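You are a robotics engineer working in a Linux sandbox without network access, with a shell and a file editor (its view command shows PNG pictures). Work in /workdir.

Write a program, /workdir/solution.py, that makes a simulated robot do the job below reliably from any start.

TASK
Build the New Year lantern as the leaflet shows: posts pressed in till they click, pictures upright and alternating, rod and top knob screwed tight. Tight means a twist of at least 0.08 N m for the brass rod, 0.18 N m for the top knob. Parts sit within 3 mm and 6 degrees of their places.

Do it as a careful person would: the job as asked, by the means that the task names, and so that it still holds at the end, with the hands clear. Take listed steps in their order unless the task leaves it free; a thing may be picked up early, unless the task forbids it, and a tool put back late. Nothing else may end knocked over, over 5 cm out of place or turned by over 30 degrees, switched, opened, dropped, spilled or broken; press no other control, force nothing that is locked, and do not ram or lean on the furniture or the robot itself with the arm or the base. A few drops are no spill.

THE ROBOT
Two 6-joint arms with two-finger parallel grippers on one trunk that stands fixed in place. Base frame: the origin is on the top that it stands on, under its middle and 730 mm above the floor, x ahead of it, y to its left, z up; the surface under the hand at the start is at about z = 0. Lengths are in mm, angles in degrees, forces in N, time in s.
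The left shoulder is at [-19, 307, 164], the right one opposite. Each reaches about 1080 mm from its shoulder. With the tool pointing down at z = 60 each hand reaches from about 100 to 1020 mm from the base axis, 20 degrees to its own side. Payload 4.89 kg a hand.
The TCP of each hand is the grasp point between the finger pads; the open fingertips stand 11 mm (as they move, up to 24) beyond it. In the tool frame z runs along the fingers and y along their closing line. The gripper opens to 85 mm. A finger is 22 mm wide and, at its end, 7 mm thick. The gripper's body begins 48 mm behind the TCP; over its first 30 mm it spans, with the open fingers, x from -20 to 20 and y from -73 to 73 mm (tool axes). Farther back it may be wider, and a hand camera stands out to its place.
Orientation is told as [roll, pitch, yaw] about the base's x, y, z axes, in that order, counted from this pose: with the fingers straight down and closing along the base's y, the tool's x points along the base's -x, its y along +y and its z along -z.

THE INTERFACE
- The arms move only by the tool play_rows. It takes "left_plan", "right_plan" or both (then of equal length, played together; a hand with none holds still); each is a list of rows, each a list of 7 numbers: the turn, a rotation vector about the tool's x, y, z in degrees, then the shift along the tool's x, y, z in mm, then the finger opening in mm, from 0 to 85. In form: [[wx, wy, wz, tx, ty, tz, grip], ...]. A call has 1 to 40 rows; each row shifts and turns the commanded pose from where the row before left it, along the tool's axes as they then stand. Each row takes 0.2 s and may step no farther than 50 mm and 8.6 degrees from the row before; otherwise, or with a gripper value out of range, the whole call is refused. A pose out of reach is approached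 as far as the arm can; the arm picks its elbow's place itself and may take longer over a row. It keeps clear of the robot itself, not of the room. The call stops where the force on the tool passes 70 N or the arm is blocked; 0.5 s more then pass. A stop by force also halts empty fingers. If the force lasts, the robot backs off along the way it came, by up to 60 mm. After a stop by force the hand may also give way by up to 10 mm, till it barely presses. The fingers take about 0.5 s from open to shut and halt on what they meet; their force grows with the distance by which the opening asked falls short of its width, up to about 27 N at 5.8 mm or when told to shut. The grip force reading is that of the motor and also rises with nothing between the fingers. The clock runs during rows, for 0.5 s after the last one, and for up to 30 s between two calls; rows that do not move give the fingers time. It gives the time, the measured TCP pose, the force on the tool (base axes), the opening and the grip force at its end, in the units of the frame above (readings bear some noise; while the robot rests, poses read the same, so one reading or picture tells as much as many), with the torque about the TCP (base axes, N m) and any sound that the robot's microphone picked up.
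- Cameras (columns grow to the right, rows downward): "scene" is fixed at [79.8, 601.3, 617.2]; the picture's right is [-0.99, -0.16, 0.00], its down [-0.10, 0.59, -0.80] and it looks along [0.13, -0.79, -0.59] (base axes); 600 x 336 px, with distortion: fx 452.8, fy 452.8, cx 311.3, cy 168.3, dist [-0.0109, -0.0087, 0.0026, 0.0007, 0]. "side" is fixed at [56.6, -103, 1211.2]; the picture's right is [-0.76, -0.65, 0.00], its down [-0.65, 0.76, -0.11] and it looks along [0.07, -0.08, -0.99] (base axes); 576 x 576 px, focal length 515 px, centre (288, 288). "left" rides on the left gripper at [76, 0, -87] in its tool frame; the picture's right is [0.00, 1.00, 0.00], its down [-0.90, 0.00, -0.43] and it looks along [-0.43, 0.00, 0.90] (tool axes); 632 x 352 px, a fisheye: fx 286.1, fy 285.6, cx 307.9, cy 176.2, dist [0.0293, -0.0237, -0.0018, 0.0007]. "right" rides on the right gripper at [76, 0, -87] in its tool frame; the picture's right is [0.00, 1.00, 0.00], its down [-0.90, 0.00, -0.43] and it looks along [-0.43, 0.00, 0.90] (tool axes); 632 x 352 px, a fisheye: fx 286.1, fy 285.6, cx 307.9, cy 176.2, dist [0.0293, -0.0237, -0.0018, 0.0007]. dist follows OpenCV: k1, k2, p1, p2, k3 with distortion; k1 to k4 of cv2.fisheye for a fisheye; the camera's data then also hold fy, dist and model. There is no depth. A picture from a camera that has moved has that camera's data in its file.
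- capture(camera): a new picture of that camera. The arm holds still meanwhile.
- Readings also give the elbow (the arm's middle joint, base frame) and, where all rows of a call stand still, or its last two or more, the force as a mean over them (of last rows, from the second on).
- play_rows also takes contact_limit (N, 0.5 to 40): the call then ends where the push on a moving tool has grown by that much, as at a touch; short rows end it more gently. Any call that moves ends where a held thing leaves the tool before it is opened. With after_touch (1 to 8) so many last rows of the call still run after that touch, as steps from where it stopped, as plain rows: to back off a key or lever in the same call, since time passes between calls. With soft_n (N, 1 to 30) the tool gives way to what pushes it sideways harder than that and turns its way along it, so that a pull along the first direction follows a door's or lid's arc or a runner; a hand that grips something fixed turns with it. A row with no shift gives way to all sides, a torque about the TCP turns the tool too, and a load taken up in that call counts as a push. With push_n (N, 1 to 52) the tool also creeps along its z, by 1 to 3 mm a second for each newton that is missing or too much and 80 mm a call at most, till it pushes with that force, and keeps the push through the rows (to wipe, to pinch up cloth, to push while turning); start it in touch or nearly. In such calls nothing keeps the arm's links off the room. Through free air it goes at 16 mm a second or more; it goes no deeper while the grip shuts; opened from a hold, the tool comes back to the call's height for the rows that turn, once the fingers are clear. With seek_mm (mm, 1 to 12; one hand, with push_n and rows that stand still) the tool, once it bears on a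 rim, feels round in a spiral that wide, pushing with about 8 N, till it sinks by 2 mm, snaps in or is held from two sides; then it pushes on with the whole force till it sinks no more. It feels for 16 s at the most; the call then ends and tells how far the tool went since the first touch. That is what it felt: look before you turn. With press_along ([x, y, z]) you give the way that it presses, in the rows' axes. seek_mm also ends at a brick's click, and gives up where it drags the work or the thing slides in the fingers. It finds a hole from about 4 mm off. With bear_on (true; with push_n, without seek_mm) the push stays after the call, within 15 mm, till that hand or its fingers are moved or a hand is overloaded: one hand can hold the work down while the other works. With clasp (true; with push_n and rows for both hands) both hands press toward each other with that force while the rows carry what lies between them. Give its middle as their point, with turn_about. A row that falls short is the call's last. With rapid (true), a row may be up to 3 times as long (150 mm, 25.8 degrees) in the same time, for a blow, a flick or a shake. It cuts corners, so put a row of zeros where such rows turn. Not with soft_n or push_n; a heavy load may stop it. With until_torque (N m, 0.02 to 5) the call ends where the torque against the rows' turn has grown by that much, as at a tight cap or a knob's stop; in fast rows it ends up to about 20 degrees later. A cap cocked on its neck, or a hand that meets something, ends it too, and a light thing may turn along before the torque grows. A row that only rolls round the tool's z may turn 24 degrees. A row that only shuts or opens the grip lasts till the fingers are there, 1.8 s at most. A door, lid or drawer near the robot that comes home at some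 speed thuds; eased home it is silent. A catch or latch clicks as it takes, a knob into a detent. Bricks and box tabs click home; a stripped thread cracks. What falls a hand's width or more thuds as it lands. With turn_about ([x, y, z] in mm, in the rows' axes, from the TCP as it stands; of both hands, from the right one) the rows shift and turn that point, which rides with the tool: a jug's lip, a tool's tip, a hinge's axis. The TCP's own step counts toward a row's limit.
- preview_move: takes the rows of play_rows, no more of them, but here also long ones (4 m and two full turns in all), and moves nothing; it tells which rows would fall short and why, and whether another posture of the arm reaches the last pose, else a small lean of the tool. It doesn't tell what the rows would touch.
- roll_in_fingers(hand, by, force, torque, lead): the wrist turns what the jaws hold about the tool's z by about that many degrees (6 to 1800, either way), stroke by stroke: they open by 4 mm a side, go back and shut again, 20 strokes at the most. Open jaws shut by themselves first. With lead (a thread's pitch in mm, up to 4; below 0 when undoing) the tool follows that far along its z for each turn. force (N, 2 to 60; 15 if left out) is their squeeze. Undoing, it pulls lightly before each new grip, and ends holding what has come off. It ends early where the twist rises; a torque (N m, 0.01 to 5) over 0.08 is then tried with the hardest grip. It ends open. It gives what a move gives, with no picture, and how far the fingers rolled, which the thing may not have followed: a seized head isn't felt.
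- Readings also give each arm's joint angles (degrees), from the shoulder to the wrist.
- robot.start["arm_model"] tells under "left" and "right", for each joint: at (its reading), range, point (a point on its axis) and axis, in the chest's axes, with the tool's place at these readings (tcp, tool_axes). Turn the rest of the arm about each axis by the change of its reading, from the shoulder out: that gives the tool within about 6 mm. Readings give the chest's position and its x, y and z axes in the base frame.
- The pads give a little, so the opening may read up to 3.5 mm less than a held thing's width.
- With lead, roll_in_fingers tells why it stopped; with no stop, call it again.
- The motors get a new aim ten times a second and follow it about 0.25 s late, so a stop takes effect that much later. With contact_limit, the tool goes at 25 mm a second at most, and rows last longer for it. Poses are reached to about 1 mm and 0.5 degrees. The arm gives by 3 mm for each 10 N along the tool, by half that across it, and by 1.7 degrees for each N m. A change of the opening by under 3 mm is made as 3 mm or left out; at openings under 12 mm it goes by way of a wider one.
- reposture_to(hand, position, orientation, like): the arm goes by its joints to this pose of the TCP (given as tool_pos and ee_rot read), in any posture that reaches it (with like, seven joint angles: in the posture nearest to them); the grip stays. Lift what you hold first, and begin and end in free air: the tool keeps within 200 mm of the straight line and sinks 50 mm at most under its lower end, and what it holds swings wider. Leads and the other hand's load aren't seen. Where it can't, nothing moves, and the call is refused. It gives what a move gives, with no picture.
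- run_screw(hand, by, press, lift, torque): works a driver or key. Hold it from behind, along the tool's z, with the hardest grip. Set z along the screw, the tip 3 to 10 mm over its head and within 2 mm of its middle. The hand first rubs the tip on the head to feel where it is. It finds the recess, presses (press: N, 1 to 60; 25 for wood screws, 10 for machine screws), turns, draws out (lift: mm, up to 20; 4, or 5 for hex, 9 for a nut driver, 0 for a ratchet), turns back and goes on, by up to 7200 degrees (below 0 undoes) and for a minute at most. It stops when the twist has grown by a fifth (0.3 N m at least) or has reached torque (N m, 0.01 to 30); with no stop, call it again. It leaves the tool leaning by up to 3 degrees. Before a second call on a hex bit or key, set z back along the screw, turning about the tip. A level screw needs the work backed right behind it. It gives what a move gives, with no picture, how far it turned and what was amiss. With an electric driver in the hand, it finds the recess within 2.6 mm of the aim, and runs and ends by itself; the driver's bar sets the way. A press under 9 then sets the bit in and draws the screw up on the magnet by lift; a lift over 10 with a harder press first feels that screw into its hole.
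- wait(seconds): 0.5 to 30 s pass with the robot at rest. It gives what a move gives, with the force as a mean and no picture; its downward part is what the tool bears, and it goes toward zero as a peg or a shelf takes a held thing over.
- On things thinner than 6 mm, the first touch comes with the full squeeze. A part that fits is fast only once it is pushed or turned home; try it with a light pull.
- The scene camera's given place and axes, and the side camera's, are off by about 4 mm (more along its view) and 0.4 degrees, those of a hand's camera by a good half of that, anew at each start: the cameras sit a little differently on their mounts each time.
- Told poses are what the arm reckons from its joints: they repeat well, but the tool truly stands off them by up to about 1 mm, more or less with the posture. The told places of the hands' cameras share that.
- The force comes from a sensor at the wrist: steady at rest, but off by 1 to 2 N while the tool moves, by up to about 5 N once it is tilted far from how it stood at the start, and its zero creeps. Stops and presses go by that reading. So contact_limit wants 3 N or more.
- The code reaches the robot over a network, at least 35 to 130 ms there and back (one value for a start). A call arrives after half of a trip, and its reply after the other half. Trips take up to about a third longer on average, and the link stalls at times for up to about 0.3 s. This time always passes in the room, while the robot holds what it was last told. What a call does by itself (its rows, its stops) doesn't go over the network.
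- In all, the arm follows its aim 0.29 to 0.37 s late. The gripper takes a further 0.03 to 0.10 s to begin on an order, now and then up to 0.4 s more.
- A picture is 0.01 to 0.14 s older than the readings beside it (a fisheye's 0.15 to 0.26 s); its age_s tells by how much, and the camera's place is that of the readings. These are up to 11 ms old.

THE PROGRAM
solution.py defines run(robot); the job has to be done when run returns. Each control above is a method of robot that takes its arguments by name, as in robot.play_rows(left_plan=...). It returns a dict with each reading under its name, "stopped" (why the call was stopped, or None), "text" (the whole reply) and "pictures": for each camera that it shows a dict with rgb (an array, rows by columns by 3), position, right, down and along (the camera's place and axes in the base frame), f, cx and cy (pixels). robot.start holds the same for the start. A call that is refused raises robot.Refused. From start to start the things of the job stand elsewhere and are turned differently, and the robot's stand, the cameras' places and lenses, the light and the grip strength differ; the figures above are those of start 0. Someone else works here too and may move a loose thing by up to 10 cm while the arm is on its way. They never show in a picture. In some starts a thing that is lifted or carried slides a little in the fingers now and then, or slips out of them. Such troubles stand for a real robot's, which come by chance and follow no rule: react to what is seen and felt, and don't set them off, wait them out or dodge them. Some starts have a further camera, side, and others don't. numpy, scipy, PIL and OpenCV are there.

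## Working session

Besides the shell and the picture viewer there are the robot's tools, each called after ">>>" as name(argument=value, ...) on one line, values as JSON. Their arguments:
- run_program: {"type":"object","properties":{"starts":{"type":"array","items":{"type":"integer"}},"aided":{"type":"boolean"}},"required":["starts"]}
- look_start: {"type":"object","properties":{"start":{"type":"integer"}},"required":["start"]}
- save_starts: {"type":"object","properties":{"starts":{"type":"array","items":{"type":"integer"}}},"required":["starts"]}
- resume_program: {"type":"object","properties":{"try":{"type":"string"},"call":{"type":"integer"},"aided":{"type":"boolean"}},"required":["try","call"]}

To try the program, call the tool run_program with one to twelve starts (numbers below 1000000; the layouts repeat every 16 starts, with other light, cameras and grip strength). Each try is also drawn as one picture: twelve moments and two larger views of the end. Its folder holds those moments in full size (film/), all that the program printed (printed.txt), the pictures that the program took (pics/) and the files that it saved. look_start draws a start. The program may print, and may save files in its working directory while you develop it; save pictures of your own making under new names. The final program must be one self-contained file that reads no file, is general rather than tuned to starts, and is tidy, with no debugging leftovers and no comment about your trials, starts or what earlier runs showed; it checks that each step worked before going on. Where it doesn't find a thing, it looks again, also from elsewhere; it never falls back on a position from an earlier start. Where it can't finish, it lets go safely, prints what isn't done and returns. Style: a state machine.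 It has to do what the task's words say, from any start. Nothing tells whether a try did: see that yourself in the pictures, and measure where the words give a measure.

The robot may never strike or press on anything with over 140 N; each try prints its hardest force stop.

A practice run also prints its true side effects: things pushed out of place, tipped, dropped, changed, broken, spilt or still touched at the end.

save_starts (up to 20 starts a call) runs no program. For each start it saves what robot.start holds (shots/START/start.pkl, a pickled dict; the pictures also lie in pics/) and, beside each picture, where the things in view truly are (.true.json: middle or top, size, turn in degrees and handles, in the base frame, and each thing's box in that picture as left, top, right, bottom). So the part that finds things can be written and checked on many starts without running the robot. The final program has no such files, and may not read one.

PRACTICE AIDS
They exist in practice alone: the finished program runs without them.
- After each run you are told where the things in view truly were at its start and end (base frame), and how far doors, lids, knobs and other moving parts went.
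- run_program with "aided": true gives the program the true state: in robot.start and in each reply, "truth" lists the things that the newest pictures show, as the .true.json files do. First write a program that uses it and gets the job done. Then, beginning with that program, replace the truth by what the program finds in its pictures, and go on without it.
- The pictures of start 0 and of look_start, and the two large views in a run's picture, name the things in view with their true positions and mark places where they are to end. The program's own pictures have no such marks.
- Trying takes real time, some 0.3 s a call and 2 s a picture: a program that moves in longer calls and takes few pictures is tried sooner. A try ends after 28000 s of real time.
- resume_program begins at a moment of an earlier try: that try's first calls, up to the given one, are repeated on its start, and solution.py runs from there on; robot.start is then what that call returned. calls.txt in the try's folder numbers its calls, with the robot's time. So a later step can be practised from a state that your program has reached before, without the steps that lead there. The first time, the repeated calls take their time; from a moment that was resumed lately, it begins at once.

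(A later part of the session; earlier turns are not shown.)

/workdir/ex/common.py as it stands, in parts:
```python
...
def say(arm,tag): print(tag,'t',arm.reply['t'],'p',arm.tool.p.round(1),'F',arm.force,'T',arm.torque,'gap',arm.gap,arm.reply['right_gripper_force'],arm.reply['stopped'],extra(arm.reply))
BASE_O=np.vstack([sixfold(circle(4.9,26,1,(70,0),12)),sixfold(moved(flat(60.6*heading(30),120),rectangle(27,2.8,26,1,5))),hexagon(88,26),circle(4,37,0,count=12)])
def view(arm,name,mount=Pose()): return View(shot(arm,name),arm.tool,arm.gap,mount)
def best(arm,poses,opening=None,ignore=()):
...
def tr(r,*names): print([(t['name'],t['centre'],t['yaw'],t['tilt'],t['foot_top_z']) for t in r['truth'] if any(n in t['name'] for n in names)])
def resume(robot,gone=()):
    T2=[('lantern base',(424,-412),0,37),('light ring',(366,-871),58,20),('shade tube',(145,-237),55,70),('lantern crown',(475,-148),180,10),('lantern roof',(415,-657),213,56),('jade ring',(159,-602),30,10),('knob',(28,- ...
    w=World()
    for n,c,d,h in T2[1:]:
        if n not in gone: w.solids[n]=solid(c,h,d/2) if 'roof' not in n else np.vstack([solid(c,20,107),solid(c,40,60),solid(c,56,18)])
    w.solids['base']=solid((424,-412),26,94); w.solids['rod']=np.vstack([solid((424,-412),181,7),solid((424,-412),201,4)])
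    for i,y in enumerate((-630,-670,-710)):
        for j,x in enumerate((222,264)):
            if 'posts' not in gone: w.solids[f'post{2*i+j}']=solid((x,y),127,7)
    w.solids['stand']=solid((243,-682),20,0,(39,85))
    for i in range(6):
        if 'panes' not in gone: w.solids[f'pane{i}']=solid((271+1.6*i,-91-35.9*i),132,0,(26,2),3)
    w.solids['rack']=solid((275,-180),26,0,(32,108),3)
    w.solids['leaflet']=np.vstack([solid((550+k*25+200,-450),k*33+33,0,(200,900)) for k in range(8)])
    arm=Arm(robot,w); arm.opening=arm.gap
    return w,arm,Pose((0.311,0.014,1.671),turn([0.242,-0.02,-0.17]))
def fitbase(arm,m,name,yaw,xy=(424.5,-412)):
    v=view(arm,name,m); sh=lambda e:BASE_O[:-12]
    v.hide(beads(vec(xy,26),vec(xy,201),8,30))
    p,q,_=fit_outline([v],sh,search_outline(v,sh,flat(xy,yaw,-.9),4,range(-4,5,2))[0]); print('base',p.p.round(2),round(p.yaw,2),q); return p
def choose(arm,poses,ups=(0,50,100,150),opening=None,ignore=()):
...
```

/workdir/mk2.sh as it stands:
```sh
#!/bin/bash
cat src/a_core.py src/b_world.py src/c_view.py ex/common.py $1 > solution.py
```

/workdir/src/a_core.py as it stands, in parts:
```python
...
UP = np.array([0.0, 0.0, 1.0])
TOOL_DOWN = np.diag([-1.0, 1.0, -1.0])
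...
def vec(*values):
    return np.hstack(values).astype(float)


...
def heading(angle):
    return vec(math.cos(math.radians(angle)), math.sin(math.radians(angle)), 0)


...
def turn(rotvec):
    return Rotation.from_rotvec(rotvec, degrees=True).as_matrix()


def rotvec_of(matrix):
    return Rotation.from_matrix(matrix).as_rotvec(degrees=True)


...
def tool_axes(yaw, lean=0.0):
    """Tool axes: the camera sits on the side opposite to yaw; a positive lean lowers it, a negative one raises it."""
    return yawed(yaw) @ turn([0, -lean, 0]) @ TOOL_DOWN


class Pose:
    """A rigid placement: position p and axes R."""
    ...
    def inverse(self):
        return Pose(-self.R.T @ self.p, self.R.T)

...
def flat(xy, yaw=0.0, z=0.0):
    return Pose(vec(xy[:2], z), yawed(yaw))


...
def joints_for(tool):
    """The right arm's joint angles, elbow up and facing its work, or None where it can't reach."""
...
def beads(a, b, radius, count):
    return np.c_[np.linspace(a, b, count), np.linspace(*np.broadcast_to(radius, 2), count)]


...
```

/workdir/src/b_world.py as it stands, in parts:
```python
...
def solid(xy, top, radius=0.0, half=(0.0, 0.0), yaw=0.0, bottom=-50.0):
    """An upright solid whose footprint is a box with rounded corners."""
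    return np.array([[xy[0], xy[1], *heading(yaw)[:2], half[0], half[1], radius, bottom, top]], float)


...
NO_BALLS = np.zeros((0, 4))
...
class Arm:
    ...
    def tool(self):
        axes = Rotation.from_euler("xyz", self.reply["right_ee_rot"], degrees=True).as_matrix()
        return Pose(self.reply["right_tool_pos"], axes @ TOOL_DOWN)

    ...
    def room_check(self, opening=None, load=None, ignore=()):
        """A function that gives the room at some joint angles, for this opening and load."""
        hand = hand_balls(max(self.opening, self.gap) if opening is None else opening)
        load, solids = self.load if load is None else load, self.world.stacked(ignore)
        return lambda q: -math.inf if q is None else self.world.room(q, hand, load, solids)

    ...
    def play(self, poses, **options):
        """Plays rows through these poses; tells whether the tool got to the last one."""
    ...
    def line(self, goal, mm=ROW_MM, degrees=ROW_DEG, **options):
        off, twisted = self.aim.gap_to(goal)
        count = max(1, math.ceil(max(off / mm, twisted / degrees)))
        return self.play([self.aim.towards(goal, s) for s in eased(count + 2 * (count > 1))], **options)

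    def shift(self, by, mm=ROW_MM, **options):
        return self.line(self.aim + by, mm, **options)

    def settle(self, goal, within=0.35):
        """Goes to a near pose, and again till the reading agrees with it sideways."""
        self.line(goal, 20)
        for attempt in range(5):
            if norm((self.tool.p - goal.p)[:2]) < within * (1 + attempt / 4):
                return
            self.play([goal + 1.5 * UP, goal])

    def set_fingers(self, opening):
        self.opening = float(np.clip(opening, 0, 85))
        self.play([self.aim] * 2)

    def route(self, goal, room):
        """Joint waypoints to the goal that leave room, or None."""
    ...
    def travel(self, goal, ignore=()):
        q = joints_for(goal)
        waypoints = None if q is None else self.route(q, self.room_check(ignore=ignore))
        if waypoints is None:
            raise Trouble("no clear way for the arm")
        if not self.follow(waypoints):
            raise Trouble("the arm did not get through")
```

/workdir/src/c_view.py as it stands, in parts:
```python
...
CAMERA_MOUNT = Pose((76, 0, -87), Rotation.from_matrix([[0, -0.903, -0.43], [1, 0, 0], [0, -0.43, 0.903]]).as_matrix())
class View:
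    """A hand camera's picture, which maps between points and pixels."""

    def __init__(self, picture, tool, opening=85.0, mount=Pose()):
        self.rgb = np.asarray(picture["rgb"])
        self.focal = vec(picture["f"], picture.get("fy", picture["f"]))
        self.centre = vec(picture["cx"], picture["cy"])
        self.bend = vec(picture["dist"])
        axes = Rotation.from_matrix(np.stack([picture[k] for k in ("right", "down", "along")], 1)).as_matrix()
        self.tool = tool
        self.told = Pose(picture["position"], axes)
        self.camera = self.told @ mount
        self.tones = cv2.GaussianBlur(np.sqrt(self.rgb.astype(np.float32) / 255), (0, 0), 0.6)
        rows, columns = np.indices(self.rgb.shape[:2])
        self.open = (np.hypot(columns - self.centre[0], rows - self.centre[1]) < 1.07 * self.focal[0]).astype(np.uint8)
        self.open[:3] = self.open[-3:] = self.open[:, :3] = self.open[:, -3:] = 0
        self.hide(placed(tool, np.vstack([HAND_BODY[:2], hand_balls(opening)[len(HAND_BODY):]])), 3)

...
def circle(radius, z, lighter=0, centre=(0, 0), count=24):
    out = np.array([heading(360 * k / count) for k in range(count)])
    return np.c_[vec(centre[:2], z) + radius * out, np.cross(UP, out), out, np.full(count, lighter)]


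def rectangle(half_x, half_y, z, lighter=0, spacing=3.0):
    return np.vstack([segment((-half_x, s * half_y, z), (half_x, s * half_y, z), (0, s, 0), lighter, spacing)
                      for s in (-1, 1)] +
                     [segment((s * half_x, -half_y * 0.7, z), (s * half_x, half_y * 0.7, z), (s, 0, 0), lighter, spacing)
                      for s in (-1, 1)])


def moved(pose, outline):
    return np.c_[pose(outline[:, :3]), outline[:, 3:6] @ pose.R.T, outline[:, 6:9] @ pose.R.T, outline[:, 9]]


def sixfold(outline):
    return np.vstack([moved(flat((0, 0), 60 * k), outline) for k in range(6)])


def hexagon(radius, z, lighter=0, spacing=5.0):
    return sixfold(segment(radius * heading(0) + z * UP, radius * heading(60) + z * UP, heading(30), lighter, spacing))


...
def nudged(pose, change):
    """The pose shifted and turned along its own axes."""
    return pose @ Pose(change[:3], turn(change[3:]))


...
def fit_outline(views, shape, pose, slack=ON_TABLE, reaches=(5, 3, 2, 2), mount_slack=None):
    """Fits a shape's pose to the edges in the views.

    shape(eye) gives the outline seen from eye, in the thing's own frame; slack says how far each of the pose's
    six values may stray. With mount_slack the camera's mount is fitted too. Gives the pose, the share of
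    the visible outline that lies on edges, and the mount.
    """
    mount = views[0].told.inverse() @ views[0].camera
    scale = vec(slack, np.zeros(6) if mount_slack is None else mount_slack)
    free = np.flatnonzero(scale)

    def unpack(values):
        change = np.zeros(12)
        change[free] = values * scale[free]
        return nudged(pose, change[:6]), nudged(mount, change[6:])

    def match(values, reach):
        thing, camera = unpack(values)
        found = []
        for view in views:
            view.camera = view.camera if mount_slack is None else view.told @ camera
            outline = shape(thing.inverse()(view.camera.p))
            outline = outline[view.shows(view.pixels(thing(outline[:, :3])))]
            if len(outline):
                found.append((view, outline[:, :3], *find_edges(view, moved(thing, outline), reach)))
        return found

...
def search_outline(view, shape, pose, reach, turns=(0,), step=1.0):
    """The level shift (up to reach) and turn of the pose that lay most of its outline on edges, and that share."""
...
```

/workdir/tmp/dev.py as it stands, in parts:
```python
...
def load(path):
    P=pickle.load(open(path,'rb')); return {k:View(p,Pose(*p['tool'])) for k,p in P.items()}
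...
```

```bash
cd /workdir; cat > tmp/cal2.py <<'E'
exec(open('/workdir/tmp/dev.py').read())
V=load('/workdir/runs/014_start2/pics.pkl')
O=np.vstack([sixfold(circle(4.9,26,1,(70,0),12)),sixfold(moved(flat(60.6*heading(30),120),rectangle(27,2.8,26,1,5))),hexagon(88,26),circle(4,37,0,count=12)])
sh=lambda e:O
F={}
for k,v in V.items():
    p,_=search_outline(v,sh,flat((424,-411),0),7,(-1,0,1)); p,q,_=fit_outline([v],sh,p); p6,q6,_=fit_outline([v],sh,p,vec(30,30,30,5,5,30),(3,2,2,2))
    F[k]=p6
    print(f'{k:10s}',p.p[:2].round(2),round(p.yaw,2),round(q,2),'|',p6((0,0,26)).round(2),rotvec_of(p6.R).round(2),round(q6,2), (v.tool.inverse()@v.told).p.round(2))
for z in (90,170,270):
    vs=[v for k,v in V.items() if k.startswith(f'z{z}')]
    for v in vs: v.camera=v.told
    pose,q,m=fit_outline(vs,sh,flat((424,-411),0),vec(30,30,3,1,1,30),(8,5,3,2,2),vec(3,3,3,.4,.4,.4))
    print(z,pose((0,0,26)).round(2),rotvec_of(pose.R).round(2),round(q,2),m.p.round(2),rotvec_of(m.R).round(2))
vs=list(V.values())
for v in vs: v.camera=v.told
pose,q,m=fit_outline(vs,sh,flat((424,-411),0),vec(30,30,3,0,0,30),(8,5,3,2,2),vec(3,3,3,.4,.4,.4))
print(pose((0,0,26)).round(2),rotvec_of(pose.R).round(2),round(q,2),m.p.round(2),rotvec_of(m.R).round(2))
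for k,v in V.items():
    p,q,_=fit_outline([v],sh,pose); p6,q6,_=fit_outline([v],sh,p,vec(30,30,30,5,5,30),(3,2,2,2))
    print(f'{k:10s}',p.p[:2].round(2),round(p.yaw,2),round(q,2),'|',p6((0,0,26)).round(2),rotvec_of(p6.R).round(2),round(q6,2))
E
python tmp/cal2.py
```

```text
z90y-150   [ 425.01 -412.12] -0.13 0.57 | [ 425.28 -411.73   27.65] [-0.41 -0.36 -0.01] 0.86 [ 76.57   1.76 -86.57]
z90y-90    [ 425.14 -412.25] -0.14 0.72 | [ 425.15 -411.95   26.94] [-0.29  0.1  -0.17] 0.94 [ 74.75   1.61 -86.67]
z90y0      [ 425.32 -412.11] -0.23 0.81 | [ 425.19 -412.11   26.51] [ 0.04 -0.53 -0.24] 0.93 [ 73.85  -0.74 -85.97]
z90y90     [ 425.4  -411.89] -0.33 0.82 | [ 425.36 -412.22   27.02] [-0.18  0.05 -0.37] 0.85 [ 76.6   -1.63 -86.27]
z90y140    [ 424.77 -411.99] -0.25 0.87 | [ 425.04 -412.04   26.48] [ 0.02  0.45 -0.2 ] 0.95 [ 77.64  -0.12 -86.26]
z170y-150  [ 425.24 -412.2 ] -0.19 0.87 | [ 425.54 -411.9    27.33] [ 0.01 -0.29 -0.13] 0.9 [ 76.76   1.66 -86.46]
z170y-90   [ 425.49 -412.42] -0.19 0.9 | [ 425.49 -412.13   27.  ] [ 0.23  0.04 -0.22] 0.93 [ 74.7    1.83 -86.49]
z170y0     [ 425.41 -412.43] -0.21 0.86 | [ 425.14 -412.33   27.42] [-0.02  0.34 -0.21] 0.89 [ 74.1   -1.18 -86.3 ]
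z170y90    [ 425.5 -411.9] -0.21 0.94 | [ 425.49 -412.14   26.93] [-0.23  0.13 -0.18] 0.93 [ 76.6   -1.67 -86.21]
z170y140   [ 425.26 -411.9 ] -0.26 0.91 | [ 425.43 -412.08   27.09] [-0.3  -0.16 -0.25] 0.93 [ 77.46  -0.2  -86.5 ]
z270y-150  [ 425.61 -412.22] -0.18 0.88 | [ 425.67 -411.94   27.56] [-0.59 -0.79 -0.22] 0.92 [ 76.66   1.51 -86.41]
z270y-90   [ 425.37 -412.48] -0.18 0.88 | [ 425.27 -412.39   27.42] [ 0.83 -0.04 -0.21] 0.91 [ 74.55   1.44 -86.23]
z270y0     [ 425.23 -412.09] -0.2 0.93 | [ 425.09 -412.04   26.37] [-0.27 -0.39 -0.22] 0.92 [ 74.15  -0.8  -86.43]
z270y90    [ 425.88 -412.37] -0.25 0.89 | [ 425.81 -412.47   27.26] [-0.86  0.07 -0.2 ] 0.92 [ 76.75  -1.8  -86.33]
z270y140   [ 425.79 -412.06] -0.23 0.93 | [ 425.82 -412.31   27.  ] [ 0.45 -0.14 -0.2 ] 0.93 [ 77.52  -0.15 -86.34]
x495y-412  [ 425.54 -412.36] -0.18 0.7 | [ 425.23 -412.67   27.33] [ 1.73 -0.85 -0.12] 0.81 [ 73.71  -0.87 -86.54]
x355y-412  [ 425.69 -412.58] -0.2 0.86 | [ 424.72 -412.61   27.81] [-0.03  0.44 -0.22] 0.93 [ 73.86  -1.51 -86.43]
x425y-340  [ 425.03 -412.61] -0.46 0.94 | [ 424.85 -412.31   26.61] [-0.21 -0.07 -0.47] 0.94 [ 74.05  -1.03 -86.47]
x425y-490  [ 425.06 -412.72] -0.17 0.92 | [ 424.85 -412.95   26.72] [ 0.13 -0.03 -0.14] 0.93 [ 73.85  -0.93 -86.27]
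l-30y0     [ 426.04 -412.26] -0.27 0.88 | [ 426.09 -412.27   26.31] [ 0.15  0.24 -0.26] 0.86 [ 73.54  -0.97 -87.56]
l-60y0     [ 427.18 -412.26] -0.32 0.89 | [ 426.64 -412.14   25.66] [-0.19 -0.56 -0.22] 0.87 [ 74.07  -0.95 -88.1 ]
l-60y-60   [ 425.9  -414.05] -0.34 0.91 | [ 425.98 -413.93   25.47] [ 0.2   0.45 -0.28] 0.92 [ 74.34   0.81 -88.04]
l-50y60    [ 425.9  -410.67] -0.12 0.91 | [ 426.23 -410.92   26.1 ] [ 0.7   0.77 -0.29] 0.92 [ 75.1   -2.29 -86.56]
l-40y-90   [ 425.45 -413.25] -0.14 0.9 | [ 425.03 -413.37   25.94] [ 0.26 -0.94 -0.41] 0.86 [ 74.36   1.85 -87.07]
l30y90     [ 425.29 -412.69] -0.13 0.74 | [ 425.2  -413.34   26.84] [-0.04 -0.13 -0.29] 0.85 [ 76.86  -1.35 -86.75]
l30y-90    [ 424.78 -411.87] -0.36 0.55 | [ 424.68 -410.97   27.  ] [-0.24 -0.17 -0.28] 0.78 [ 75.16   1.55 -85.55]
l20y0      [ 424.47 -412.04] -0.28 0.51 | [ 423.9  -411.85   27.34] [ 0.01 -0.45 -0.28] 0.83 [ 74.34  -0.83 -86.09]
90 [ 425.19 -412.04   25.18] [-0.23  0.03 -0.37] 0.88 [0.3  0.12 1.5 ] [ 0.27 -0.09  0.13]
170 [ 425.37 -412.13   27.04] [-0.07 -0.05 -0.25] 0.91 [ 0.33 -0.86  0.02] [-0.22 -0.07  0.02]
270 [ 425.52 -412.3    26.24] [ 0.02  0.12 -0.44] 0.91 [ 0.   -1.88  0.55] [-0.29 -0.03  0.25]
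[ 425.27 -412.2    24.89] [ 0.    0.   -0.19] 0.86 [-0.29 -1.11  1.94] [-0.07  0.09 -0.03]
z90y-150   [ 425.26 -412.19] -0.17 0.85 | [ 425.25 -411.73   25.51] [-0.5  -0.34  0.06] 0.87
z90y-90    [ 425.15 -412.02] -0.1 0.91 | [ 425.14 -411.98   24.8 ] [-0.37  0.04 -0.1 ] 0.94
z90y0      [ 425.25 -412.08] -0.19 0.9 | [ 425.21 -412.13   24.38] [ 0.11 -0.6  -0.17] 0.93
z90y90     [ 425.34 -412.22] -0.31 0.84 | [ 425.39 -412.2    24.88] [-0.1   0.13 -0.3 ] 0.85
z90y140    [ 425.03 -412.11] -0.23 0.87 | [ 425.04 -412.03   24.34] [ 0.02  0.55 -0.14] 0.95
z170y-150  [ 425.47 -412.14] -0.1 0.9 | [ 425.48 -412.03   25.2 ] [-0.08 -0.26 -0.07] 0.9
z170y-90   [ 425.58 -412.2 ] -0.15 0.93 | [ 425.57 -412.26   24.86] [ 0.15 -0.03 -0.15] 0.93
z170y0     [ 425.31 -412.24] -0.15 0.88 | [ 425.27 -412.25   25.29] [ 0.05  0.27 -0.15] 0.89
z170y90    [ 425.33 -412.11] -0.13 0.92 | [ 425.41 -412.02   24.79] [-0.15  0.21 -0.12] 0.93
z170y140   [ 425.26 -412.14] -0.19 0.93 | [ 425.28 -412.07   24.95] [-0.3  -0.07 -0.18] 0.93
z270y-150  [ 425.59 -412.41] -0.17 0.91 | [ 425.56 -412.24   25.43] [-0.66 -0.75 -0.15] 0.92
z270y-90   [ 425.52 -412.61] -0.15 0.89 | [ 425.47 -412.65   25.28] [ 0.75 -0.13 -0.14] 0.91
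z270y0     [ 425.31 -411.88] -0.12 0.9 | [ 425.34 -411.85   24.21] [-0.24 -0.48 -0.16] 0.92
z270y90    [ 425.61 -412.27] -0.14 0.93 | [ 425.62 -412.22   25.13] [-0.79  0.15 -0.14] 0.92
z270y140   [ 425.52 -412.22] -0.13 0.94 | [ 425.49 -412.3    24.87] [ 0.44 -0.04 -0.14] 0.93
x495y-412  [ 425.52 -412.27] -0.07 0.68 | [ 425.3  -412.66   25.15] [ 1.73 -1.08 -0.04] 0.82
x355y-412  [ 425.29 -412.41] -0.16 0.87 | [ 424.85 -412.46   25.77] [ 0.04  0.37 -0.15] 0.93
x425y-340  [ 424.95 -412.1 ] -0.41 0.94 | [ 425.05 -412.24   24.38] [-0.14 -0.14 -0.4 ] 0.94
x425y-490  [ 424.84 -412.9 ] -0.08 0.93 | [ 424.89 -412.88   24.67] [ 0.2  -0.1  -0.08] 0.93
l-30y0     [ 424.94 -412.16] -0.26 0.85 | [ 425.06 -412.29   24.48] [ 0.29  0.18 -0.24] 0.87
l-60y0     [ 425.4  -412.19] -0.31 0.88 | [ 424.86 -412.14   24.65] [-0.1  -0.63 -0.25] 0.87
l-60y-60   [ 425.05 -412.46] -0.33 0.91 | [ 425.08 -412.37   24.45] [ 0.18  0.34 -0.31] 0.92
l-50y60    [ 425.13 -411.93] -0.09 0.89 | [ 425.43 -412.29   24.77] [ 0.8   0.82 -0.3 ] 0.92
l-40y-90   [ 425.54 -412.09] -0.08 0.88 | [ 425.04 -412.04   24.34] [ 0.17 -1.04 -0.41] 0.86
l30y90     [ 425.32 -412.2 ] -0.19 0.87 | [ 425.24 -412.29   25.01] [ 0.   -0.12 -0.27] 0.84
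l30y-90    [ 424.93 -412.58] -0.47 0.73 | [ 424.62 -412.08   25.09] [-0.35 -0.19 -0.22] 0.79
l20y0      [ 424.74 -411.9 ] -0.19 0.68 | [ 424.66 -411.91   25.31] [ 0.05 -0.52 -0.19] 0.83
```

```bash
cd /workdir; cat > tmp/cal3.py <<'E'
exec(open('/workdir/tmp/dev.py').read())
V=load('/workdir/runs/014_start2/pics.pkl')
vs=list(V.values())
def res(x):
    E=turn(x[3:6]); M=nudged(CAMERA_MOUNT,x[6:])
    return np.hstack([vec((v.tool@M).p+x[:3]-v.told.p,4*rotvec_of((E@(v.tool@M).R).T@v.told.R)) for v in vs])
x=optimize.least_squares(res,np.zeros(12)).x; print(x.round(2),res(x).reshape(-1,6).std(0).round(2), nudged(CAMERA_MOUNT,x[6:]).p)
O=np.vstack([sixfold(circle(4.9,26,1,(70,0),12)),sixfold(moved(flat(60.6*heading(30),120),rectangle(27,2.8,26,1,5))),hexagon(88,26),circle(4,37,0,count=12)])
sh=lambda e:O
for mode in ('tool','told-offset'):
  for v in vs:
    if mode=='tool': v.t0=v.told; v.told=v.tool@CAMERA_MOUNT
    else: v.told=Pose(v.t0.p-x[:3],turn(x[3:6]).T@v.t0.R)
    v.camera=v.told
  pose,q,m=fit_outline(vs,sh,flat((424,-411),0),vec(30,30,3,0,0,30),(8,5,3,2,2),vec(3,3,3,.4,.4,.4))
  print(mode,pose((0,0,26)).round(2),rotvec_of(pose.R).round(2),round(q,2),m.p.round(2),rotvec_of(m.R).round(2))
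  r=np.array([vec(fit_outline([v],sh,pose)[0].p[:2]-pose.p[:2]) for v in vs]); print(r.std(0).round(2),np.abs(r).max(0).round(2))
E
python tmp/cal3.py; python - <<'E'
import pickle,numpy as np
exec(open('/workdir/tmp/dev.py').read())
for s in range(8):
    d=pickle.load(open(f'/workdir/shots/{s}/start.pkl','rb')); p=d['pictures']['right']
    t=Pose(d['right_tool_pos'],Rotation.from_euler('xyz',d['right_ee_rot'],degrees=True).as_matrix()@TOOL_DOWN)
    v=View(p,t); m=t.inverse()@v.told; print(s,m.p.round(2),rotvec_of(CAMERA_MOUNT.R.T@m.R).round(2),p['f'],p['cx'],p['cy'],p['rgb'].shape,p['position'])
E
```

```text
[ 1.67 -1.   -0.71 -0.04 -0.08 -0.03  0.01  0.36  0.1  -0.02  0.   -0.02] [0.17 0.16 0.17 0.13 0.13 0.11] [ 7.56323397e+01  7.76283112e-03 -8.70671886e+01]
tool [ 423.25 -411.02   25.59] [ 0.    0.   -0.31] 0.86 [ 0.13 -0.64  2.03] [-0.07 -0.02  0.09]
[0.22 0.23] [0.59 0.59]
told-offset [ 423.28 -411.03   25.57] [ 0.    0.   -0.16] 0.87 [-0.26 -1.13  1.96] [-0.07  0.08 -0.04]
[0.22 0.21] [0.49 0.72]
0 [ 77.2  -1.  -86.5] [ 0.02 -0.04 -0.01] 286.1 307.9 176.2 (352, 632, 3) [ 280.9 -920.6  385.5]
1 [ 74.7   1.3 -86.7] [-0.02  0.04  0.02] 286.1 307.9 176.2 (352, 632, 3) [ 298.8 -200.7  254.7]
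2 [ 73.7  -0.7 -86.3] [-0.13 -0.06 -0.02] 286.1 307.9 176.2 (352, 632, 3) [ 275.5 -903.4  421.8]
3 [ 77.3   1.2 -86.7] [-0.01  0.02 -0.03] 286.1 307.9 176.2 (352, 632, 3) [ 272.9 -895.5  415.1]
4 [ 75.6   -1.15 -86.7 ] [0.04 0.05 0.07] 286.1 307.9 176.2 (352, 632, 3) [ 131.6 -921.1  353.2]
5 [ 75.05   1.65 -86.63] [-0.08 -0.01 -0.03] 286.1 307.9 176.2 (352, 632, 3) [ 166.8 -302.   444.8]
6 [ 74.55   0.31 -86.43] [ 0.03 -0.02 -0.14] 286.1 307.9 176.2 (352, 632, 3) [ 437.7 -281.3  359. ]
7 [ 74.    0.  -86.7] [ 0.06 -0.06 -0.04] 286.1 307.9 176.2 (352, 632, 3) [ 299.4 -418.5  382.9]
```

```bash
cd /workdir; python - <<'E'
c=open('src/c_view.py').read()
c=c.replace("def __init__(self, picture, tool, opening=85.0, mount=Pose()):","def __init__(self, picture, tool, opening=85.0, mount=CAMERA_MOUNT):")
c=c.replace("""        axes = Rotation.from_matrix(np.stack([picture[k] for k in ("right", "down", "along")], 1)).as_matrix()
        self.tool = tool
        self.told = Pose(picture["position"], axes)
        self.camera = self.told @ mount
""","""        self.tool = tool
        self.camera = tool @ mount
""")
c=c.replace("view.told @ camera","view.tool @ camera").replace("views[0].told.inverse()","views[0].tool.inverse()")
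open('src/c_view.py','w').write(c)
c=open('ex/common.py').read()
c=c.replace("def view(arm,name,mount=Pose())","def view(arm,name,mount=CAMERA_MOUNT)").replace("Pose((0.311,0.014,1.671),turn([0.242,-0.02,-0.17]))","nudged(CAMERA_MOUNT,vec(0.13,-0.64,2.03,-0.07,-0.02,0.09))").replace("flat(xy,yaw,-.9)","flat(xy,yaw,-.4)")
open('ex/common.py','w').write(c)
E
cat > ex/m3.py <<'E'
def plan(arm,poses,ups,ignore=()):
    room=arm.room_check(ignore=ignore)
    sc=np.array([min(room(joints_for(p+u*UP)) for u in ups) for p in poses])
    for i in np.argsort(-np.minimum(sc,25),kind='stable'):
        if sc[i]>2 and arm.route(joints_for(poses[i]+ups[-1]*UP),arm.room_check()): print('plan',i,round(sc[i],1),joints_for(poses[i]).round()); return poses[i]
    print(sc.round())
def run(robot):
    w,arm,m=resume(robot)
    arm.shift(70*UP); base=fitbase(arm,m,'b0',-6)
    for name,xy,dia,zt,seat in (('light ring',(366,-871),58,21.5,26),('shade tube',(145,-237),55,45,38)):
        arm.set_fingers(dia+18)
        cands=[Pose(vec(xy,zt)+heading(y)*(9 if 'ring' in name else 5),tool_axes(y,-60)) for y in range(0,360,15)]
        g=plan(arm,cands,(0,40,80,130),ignore=[name]); held=g.inverse()@flat(xy)
        arm.travel(g+130*UP); view(arm,name+'_over',m); arm.settle(g); say(arm,'at'); view(arm,name+'_at',m)
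        arm.set_fingers(dia-3 if 'tube' in name else 0); say(arm,'grip'); view(arm,name+'_grip',m)
        arm.shift(130*UP,20); say(arm,'lift'); del w.solids[name]
        cands=[flat(base.p,y,seat-.4)@held.inverse() for y in range(0,360,15)]
        g=plan(arm,cands,(0,60,120,207-seat+25),ignore=['base'])
        arm.load=np.array([[*held((0,0,z)),dia/2] for z in (10,)+((35,60) if 'tube' in name else ())])
        top=g+(207-seat)*UP
        arm.travel(top+25*UP); arm.settle(top); view(arm,name+'_top',m); arm.play([arm.aim]*3); say(arm,'top')
        arm.shift(-20*UP,5); view(arm,name+'_tip',m)
        ok=arm.line(g-4*UP,8,contact_limit=6); say(arm,'down'); view(arm,name+'_down',m)
        if arm.tool.p[2]>g.p[2]+3:
            arm.play([arm.aim]*2,push_n=8,seek_mm=3,press_along=list(arm.aim.R.T@-UP)); say(arm,'seek')
            ok=arm.line(Pose(vec(arm.aim.p[:2],g.p[2]-4),arm.aim.R),8,contact_limit=6); say(arm,'down')
        arm.set_fingers(dia+14); say(arm,'open'); arm.load=NO_BALLS
        arm.shift(-arm.aim.R[:,2]*45+20*UP,15); view(arm,name+'_done',m); tr(robot.capture(camera='scene'),'ring','tube','base')
        arm.shift(150*UP); base=fitbase(arm,m,name+'b',-6)
E
./mk2.sh ex/m3.py
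```

```text
(no output)
```

>>> resume_program(try="011_start2", call=57, aided=true)

```text
start 2: the program ran to its end; ended at 336 s after 53 calls; force stops 0; side effects: none; picture: runs/015_start2/film.png
truly, at the start (base frame, mm): lantern base middle [359.0, -442.0, 19.0], turned -12.0 degrees; light ring middle [366.0, -871.0, 10.0], turned 89.0 degrees; shade tube middle [145.0, -237.0, 35.0], turned 46.0 degrees; lantern crown middle [475.0, -148.0, 5.0], turned -7.0 degrees; blossom pane middle [271.0, -91.0, 69.0], turned 3.0 degrees; blossom pane middle [273.0, -127.0, 69.0], turned 3.0 degrees; blossom pane middle [274.0, -162.0, 69.0], turned 3.0 degrees; bamboo pane middle [276.0, -198.0, 69.0], turned 3.0 degrees; bamboo pane middle [277.0, -234.0, 69.0], turned 3.0 degrees; bamboo pane middle [279.0, -270.0, 69.0], turned 3.0 degrees; lantern roof middle [415.0, -657.0, 28.0], turned -180.0 degrees; jade ring middle [159.0, -602.0, 5.0], turned -76.0 degrees; brass rod middle [243.0, -752.0, 92.0], turned 180.0 degrees; lantern post middle [222.0, -630.0, 69.0], turned 180.0 degrees; lantern post middle [222.0, -670.0, 69.0], turned 180.0 degrees; lantern post middle [221.0, -710.0, 69.0], turned 180.0 degrees
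truly, at the end (base frame, mm): lantern base middle [424.0, -412.0, 19.0], turned -6.0 degrees; light ring middle [424.0, -412.0, 36.0], turned -166.0 degrees; shade tube middle [425.0, -412.0, 71.0], turned 16.0 degrees; lantern crown middle [475.0, -148.0, 5.0], turned -7.0 degrees; blossom pane middle [271.0, -91.0, 69.0], turned 3.0 degrees; blossom pane middle [273.0, -127.0, 69.0], turned 3.0 degrees; blossom pane middle [274.0, -162.0, 69.0], turned 3.0 degrees; bamboo pane middle [276.0, -198.0, 69.0], turned 3.0 degrees; bamboo pane middle [277.0, -234.0, 69.0], turned 3.0 degrees; bamboo pane middle [279.0, -270.0, 69.0], turned 3.0 degrees; lantern roof middle [415.0, -657.0, 28.0], turned -180.0 degrees; jade ring middle [159.0, -602.0, 5.0], turned -76.0 degrees; brass rod middle [424.0, -412.0, 114.0], turned -85.0 degrees; lantern post middle [222.0, -630.0, 69.0], turned 180.0 degrees; lantern post middle [222.0, -670.0, 69.0], turned 180.0 degrees; lantern post middle [221.0, -710.0, 69.0], turned 180.0 degrees
  21.5] F [-3.5  3.2  2.5] T [-0.14  0.08 -0.32] gap 57.9 25.4 None []
lift t 270.1 p [ 357.4 -870.4  151.4] F [-3.3  2.9  1.3] T [-0.11  0.01 -0.32] gap 57.9 25.1 None []
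plan 7 21.9 [-42.  21.   0. 121.  87.  62.  18.]
top t 282.2 p [ 427.  -420.6  227.9] F [-0.9  2.4  0.3] T [-0.26 -0.11  0.04] gap 57.9 26.3 None []
down t 291.8 p [ 426.6 -420.9   47.2] F [-0.8  2.2  1.9] T [-0.23 -0.11  0.04] gap 57.9 25.8 stopped in row 23 (right hand): the force on the tool changed by as much as was asked; the commanded pose now lies on the row's line, as far along as the tool got ["stopped in row 23 (right hand): the force on the tool changed by as much as was asked; the commanded pose now lies on the row's line, as far along as the tool got"]
open t 293.1 p [ 426.6 -420.9   47.2] F [-0.7  2.8  0.9] T [-0.3  -0.11  0.08] gap 72.0 0.1 None []
[('lantern base', [424.0, -412.0, 19.0], -6.0, 0, [0.0, 37.0]), ('light ring', [424.0, -412.0, 36.0], -166.0, 0, [26.0, 46.0]), ('shade tube', [145.0, -237.0, 35.0], 46.0, 0, [0.0, 70.0]), ('jade ring', [159.0, -602.0, 5.0], -76.0, 0, [0.0, 10.0])]
base [ 4.2454e+02 -4.1165e+02 -4.0000e-01] -5.65 0.8679867986798679
plan 5 7.8 [ 51.  16.   0. 129.  88. 110. -12.]
at t 309.9 p [ 146.  -232.1   44.5] F [ 2.8 -1.4  3.4] T [ 0.52  0.04 -0.45] gap 72.0 0.0 None []
grip t 311.4 p [ 146.1 -232.    44.7] F [ 2.5 -1.8  3.4] T [ 0.52  0.04 -0.42] gap 54.4 16.6 None []
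lift t 314.1 p [ 146.1 -232.5  175.1] F [ 3.2 -1.6  2.1] T [ 0.44  0.1  -0.52] gap 54.4 17.0 None []
plan 22 20.1 [  3.  25.   0. 109.  81. 126. -24.]
top t 321.7 p [ 428.2 -408.3  251.4] F [ 4.6 -1.8  2.9] T [ 0.4  -0.02 -0.63] gap 54.4 17.2 None []
down t 330.8 p [ 428.6 -408.2   80.9] F [ 4.5 -1.3  3.5] T [ 0.36 -0.06 -0.58] gap 54.4 17.0 stopped in row 22 (right hand): the force on the tool changed by as much as was asked; the commanded pose now lies on the row's line, as far along as the tool got ["stopped in row 22 (right hand): the force on the tool changed by as much as was asked; the commanded pose now lies on the row's line, as far along as the tool got"]
open t 332.2 p [ 428.5 -408.2   80.9] F [ 3.9 -1.6  3.1] T [ 0.37 -0.06 -0.56] gap 69.1 0.1 None []
[('lantern base', [424.0, -412.0, 19.0], -6.0, 0, [0.0, 37.0]), ('light ring', [424.0, -412.0, 36.0], -166.0, 0, [26.0, 46.0]), ('shade tube', [425.0, -412.0, 71.0], 16.0, 0, [36.0, 106.0]), ('jade ring', [159.0, -602.0, 5.0], -76.0, 0, [0.0, 10.0])]
base [ 4.2394e+02 -4.1209e+02 -4.0000e-01] -5.6 0.9261744966442953
```

```bash
cd /workdir; tail -1 runs/015_start2/calls.txt; python - <<'E'
s=open('ex/m3.py').read()
open('ex/common.py','a').write(s[:s.index('def run')])
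E
cat > ex/m5.py <<'E'
def run(robot):
    w,arm,m=resume(robot,('light ring','shade tube')); w.solids['tube']=solid((424,-412),106,28)
    arm.set_fingers(26); arm.travel(Pose((424,-412,250),tool_axes(0))); base=fitbase(arm,m,'b0',-6)
    spots=[(x,y) for y in (-630,-670,-710) for x in (222,264)]
    for k,xy in enumerate(spots):
        arm.set_fingers(26); name=f'post{k}'
        g=plan(arm,[Pose(vec(xy,112),tool_axes(y)) for y in (-90,0,90,180)],(0,40,80),ignore=[name])
        arm.travel(g+80*UP); view(arm,name+'_over',m); arm.line(g+20*UP); view(arm,name+'_near',m); arm.settle(g)
        arm.set_fingers(0); say(arm,'grip'); view(arm,name+'_grip',m); del w.solids[name]
        arm.shift(15*UP,5); arm.shift(125*UP); arm.load=beads((0,0,0),(0,0,95),7,6)
        a=base.yaw+60*k; hole=base(70*heading(60*k))
        g=plan(arm,[Pose(vec(hole[:2],112+6-.4),tool_axes(a+d)) for d in (180,150,-150,0,30,-30)],(0,40,80,130),ignore=['base'])
        arm.travel(g+130*UP); arm.line(g+14*UP); arm.settle(g+14*UP); view(arm,name+'_hover',m); arm.play([arm.aim]*3); say(arm,'hover')
        arm.line(g-6*UP,3,contact_limit=5); say(arm,'touch')
        if k<3:
            arm.line(g-16*UP,1.5,contact_limit=(15,25,38)[k]); say(arm,'press')
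            if 'click' not in arm.reply['text']: arm.play([arm.aim]*10,push_n=48); say(arm,'push')
        else:
            for f in (12,24,36,48):
                arm.play([arm.aim]*8,push_n=f); say(arm,f'push{f}')
                if 'click' in arm.reply['text']: break
        view(arm,name+'_in',m)
        arm.set_fingers(26); arm.load=NO_BALLS; w.solids[f'set{k}']=solid(hole,133,7); arm.shift(130*UP)
        tr(robot.capture(camera='right'),'post','base')
        base=fitbase(arm,m,'b1',base.yaw)
E
./mk2.sh ex/m5.py
```

```text
110 336.3 s capture
```

>>> resume_program(try="015_start2", call=110, aided=true)

```text
start 2: the program crashed; ended at 342 s after 4 calls; force stops 0; side effects: none; picture: runs/016_start2/film.png
truly, at the start (base frame, mm): lantern base middle [359.0, -442.0, 19.0], turned -12.0 degrees; light ring middle [366.0, -871.0, 10.0], turned 89.0 degrees; shade tube middle [145.0, -237.0, 35.0], turned 46.0 degrees; lantern crown middle [475.0, -148.0, 5.0], turned -7.0 degrees; blossom pane middle [271.0, -91.0, 69.0], turned 3.0 degrees; blossom pane middle [273.0, -127.0, 69.0], turned 3.0 degrees; blossom pane middle [274.0, -162.0, 69.0], turned 3.0 degrees; bamboo pane middle [276.0, -198.0, 69.0], turned 3.0 degrees; bamboo pane middle [277.0, -234.0, 69.0], turned 3.0 degrees; bamboo pane middle [279.0, -270.0, 69.0], turned 3.0 degrees; lantern roof middle [415.0, -657.0, 28.0], turned -180.0 degrees; jade ring middle [159.0, -602.0, 5.0], turned -76.0 degrees; brass rod middle [243.0, -752.0, 92.0], turned 180.0 degrees; lantern post middle [222.0, -630.0, 69.0], turned 180.0 degrees; lantern post middle [222.0, -670.0, 69.0], turned 180.0 degrees; lantern post middle [221.0, -710.0, 69.0], turned 180.0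 degrees
truly, at the end (base frame, mm): lantern base middle [424.0, -412.0, 19.0], turned -6.0 degrees; light ring middle [424.0, -412.0, 36.0], turned -166.0 degrees; shade tube middle [425.0, -412.0, 71.0], turned 16.0 degrees; lantern crown middle [475.0, -148.0, 5.0], turned -7.0 degrees; blossom pane middle [271.0, -91.0, 69.0], turned 3.0 degrees; blossom pane middle [273.0, -127.0, 69.0], turned 3.0 degrees; blossom pane middle [274.0, -162.0, 69.0], turned 3.0 degrees; bamboo pane middle [276.0, -198.0, 69.0], turned 3.0 degrees; bamboo pane middle [277.0, -234.0, 69.0], turned 3.0 degrees; bamboo pane middle [279.0, -270.0, 69.0], turned 3.0 degrees; lantern roof middle [415.0, -657.0, 28.0], turned -180.0 degrees; jade ring middle [159.0, -602.0, 5.0], turned -76.0 degrees; brass rod middle [424.0, -412.0, 114.0], turned -85.0 degrees; lantern post middle [222.0, -630.0, 69.0], turned 180.0 degrees; lantern post middle [222.0, -670.0, 69.0], turned 180.0 degrees; lantern post middle [221.0, -710.0, 69.0], turned 180.0 degrees
base [ 4.2385e+02 -4.1205e+02 -4.0000e-01] -5.53 0.8745874587458746
[ -1.  -2. -inf  -2.]
Traceback (most recent call last):
  File "solution.py", line 690, in run
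    arm.travel(g+80*UP); view(arm,name+'_over',m); arm.line(g+20*UP); view(arm,name+'_near',m); arm.settle(g)
               ~^~~~~~
TypeError: unsupported operand type(s) for +: 'NoneType' and 'float'
```

```bash
cd /workdir; sed 's/stopped in row \([0-9]*\) (right hand): the force on the tool changed by as much as was asked; the commanded pose now lies on the row.s line, as far along as the tool got/LIM\1/g' runs/016_start2/printed.txt | cut -c1-260; tail -1 runs/016_start2/calls.txt
```

```text
base [ 4.2385e+02 -4.1205e+02 -4.0000e-01] -5.53 0.8745874587458746
[ -1.  -2. -inf  -2.]
Traceback (most recent call last):
  File "solution.py", line 690, in run
    arm.travel(g+80*UP); view(arm,name+'_over',m); arm.line(g+20*UP); view(arm,name+'_near',m); arm.settle(g)
               ~^~~~~~
TypeError: unsupported operand type(s) for +: 'NoneType' and 'float'
114 342.1 s play_rows
```

```bash
cd /workdir; sed -i 's/for y in (-90,0,90,180)\]/for y in range(0,360,15)]/; s/vec(xy,112)/vec(xy,116)/; s/112+6-.4/116+6-.4/' ex/m5.py; ./mk2.sh ex/m5.py; cat > pr.sh <<'E'
#!/bin/bash
d=$(ls -d runs/* | tail -1); [ -n "$1" ] && d=$(ls -d runs/$1* | tail -1)
sed 's/stopped in row \([0-9]*\) (right hand): the force on the tool changed by as much as was asked; the commanded pose now lies on the row.s line, as far along as the tool got/LIM\1/g' $d/printed.txt | cut -c1-${2:-260}; echo $d; tail -1 $d/calls.txt
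E
chmod +x pr.sh
```

```text
(no output)
```

>>> resume_program(try="015_start2", call=110, aided=true)

```text
start 2: the program ran to its end; ended at 577 s after 162 calls; force stops 0; side effects: none; picture: runs/017_start2/film.png
truly, at the start (base frame, mm): lantern base middle [359.0, -442.0, 19.0], turned -12.0 degrees; light ring middle [366.0, -871.0, 10.0], turned 89.0 degrees; shade tube middle [145.0, -237.0, 35.0], turned 46.0 degrees; lantern crown middle [475.0, -148.0, 5.0], turned -7.0 degrees; blossom pane middle [271.0, -91.0, 69.0], turned 3.0 degrees; blossom pane middle [273.0, -127.0, 69.0], turned 3.0 degrees; blossom pane middle [274.0, -162.0, 69.0], turned 3.0 degrees; bamboo pane middle [276.0, -198.0, 69.0], turned 3.0 degrees; bamboo pane middle [277.0, -234.0, 69.0], turned 3.0 degrees; bamboo pane middle [279.0, -270.0, 69.0], turned 3.0 degrees; lantern roof middle [415.0, -657.0, 28.0], turned -180.0 degrees; jade ring middle [159.0, -602.0, 5.0], turned -76.0 degrees; brass rod middle [243.0, -752.0, 92.0], turned 180.0 degrees; lantern post middle [222.0, -630.0, 69.0], turned 180.0 degrees; lantern post middle [222.0, -670.0, 69.0], turned 180.0 degrees; lantern post middle [221.0, -710.0, 69.0], turned 180.0 degrees
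truly, at the end (base frame, mm): lantern base middle [425.0, -412.0, 19.0], turned -6.0 degrees; light ring middle [425.0, -412.0, 36.0], turned -166.0 degrees; shade tube middle [425.0, -412.0, 71.0], turned 16.0 degrees; lantern crown middle [475.0, -148.0, 5.0], turned -7.0 degrees; blossom pane middle [271.0, -91.0, 69.0], turned 3.0 degrees; blossom pane middle [273.0, -127.0, 69.0], turned 3.0 degrees; blossom pane middle [274.0, -162.0, 69.0], turned 3.0 degrees; bamboo pane middle [276.0, -198.0, 69.0], turned 3.0 degrees; bamboo pane middle [277.0, -234.0, 69.0], turned 3.0 degrees; bamboo pane middle [279.0, -270.0, 69.0], turned 3.0 degrees; lantern roof middle [415.0, -657.0, 28.0], turned -180.0 degrees; jade ring middle [159.0, -602.0, 5.0], turned -76.0 degrees; brass rod middle [425.0, -412.0, 114.0], turned -85.0 degrees; lantern post middle [495.0, -419.0, 74.0], turned 88.0 degrees; lantern post middle [396.0, -348.0, 74.0], turned -92.0 degrees; lantern post middle [384.0, -469.0, 74.0], turned 35.0 degrees
l changed by as much as was asked; the commanded pose now lies on the row's line, as far along as the tool got ["stopped in row 8 (right hand): the force on the tool changed by as much as was asked; the commanded pose now lies on the row's line, as far along as the tool got"]
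push12 t 525.6 p [ 384.3 -469.1  122.4] F [-1.   0.3 11.2] T [ 0.04 -0.09  0.01] gap 14.1 26.2 None []
push24 t 527.9 p [ 384.8 -469.   114.4] F [-1.1  1.5 17.3] T [ 0.07 -0.01  0.01] gap 14.1 25.9 None []
push36 t 530.2 p [ 384.1 -468.8   88. ] F [-0.8  0.3 14.8] T [ 0.07 -0.05  0.02] gap 13.4 26.1 None []
push48 t 532.5 p [ 384.6 -468.9   83.4] F [-10.    5.5  47.9] T [0.13 0.1  0.03] gap 13.4 26.0 None ['heard: snap']
[('lantern base', [425.0, -412.0, 19.0], -6.0, 0, [0.0, 37.0]), ('lantern post', [494.0, -419.0, 74.0], 88.0, 0, [15.0, 132.0]), ('lantern post', [396.0, -348.0, 74.0], -92.0, 0, [15.0, 132.0]), ('lantern post', [384.0, -469.0, 74.0], 35.0, 0, [15.0, 132.0])]
base [ 4.2485e+02 -4.1208e+02 -4.0000e-01] -5.66 0.7800829875518672
plan 0 49.2 [-77. -13.   0. 137. 124.  90. -77.]
grip t 549.4 p [ 264.3 -709.9  116.3] F [-0.7 -0.4  0. ] T [ 0.11 -0.1   0.01] gap 14.1 25.9 None []
plan 5 19.5 [-28.  -7.   0. 131. 125.  90.  68.]
hover t 561.8 p [ 453.4 -475.7  135.8] F [-0.6  0.2  0. ] T [-0.03 -0.1   0.02] gap 13.4 25.8 None []
touch t 564.0 p [ 453.6 -475.9  122.5] F [ 0.2 -1.   0.4] T [ 0.1  -0.12  0.  ] gap 13.4 26.2 stopped in row 8 (right hand): the force on the tool changed by as much as was asked; the commanded pose now lies on the row's line, as far along as the tool got ["stopped in row 8 (right hand): the force on the tool changed by as much as was asked; the commanded pose now lies on the row's line, as far along as the tool got"]
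push12 t 566.2 p [ 454.5 -476.   122. ] F [-1.5  0.4 13. ] T [0.1  0.05 0.01] gap 13.4 26.4 None []
push24 t 568.5 p [ 454.3 -475.9  115.6] F [-2.8  0.8 19.5] T [0.09 0.04 0.  ] gap 13.4 26.0 None ['heard: snap']
push36 t 570.9 p [ 454.2 -476.1   85.7] F [-6.  -1.4 14. ] T [ 0.05 -0.03  0.02] gap 13.4 25.3 None []
push48 t 573.1 p [ 454.3 -476.    83.3] F [-13.9   2.8  48.9] T [0.11 0.22 0.  ] gap 13.4 25.5 None []
[('lantern base', [425.0, -412.0, 19.0], -6.0, 0, [0.0, 37.0]), ('lantern post', [495.0, -419.0, 74.0], 88.0, 0, [15.0, 132.0]), ('lantern post', [396.0, -348.0, 74.0], -92.0, 0, [15.0, 132.0]), ('lantern post', [384.0, -469.0, 74.0], 35.0, 0, [15.0, 132.0])]
base [ 4.2489e+02 -4.1242e+02 -4.0000e-01] -5.43 0.6919831223628692
```

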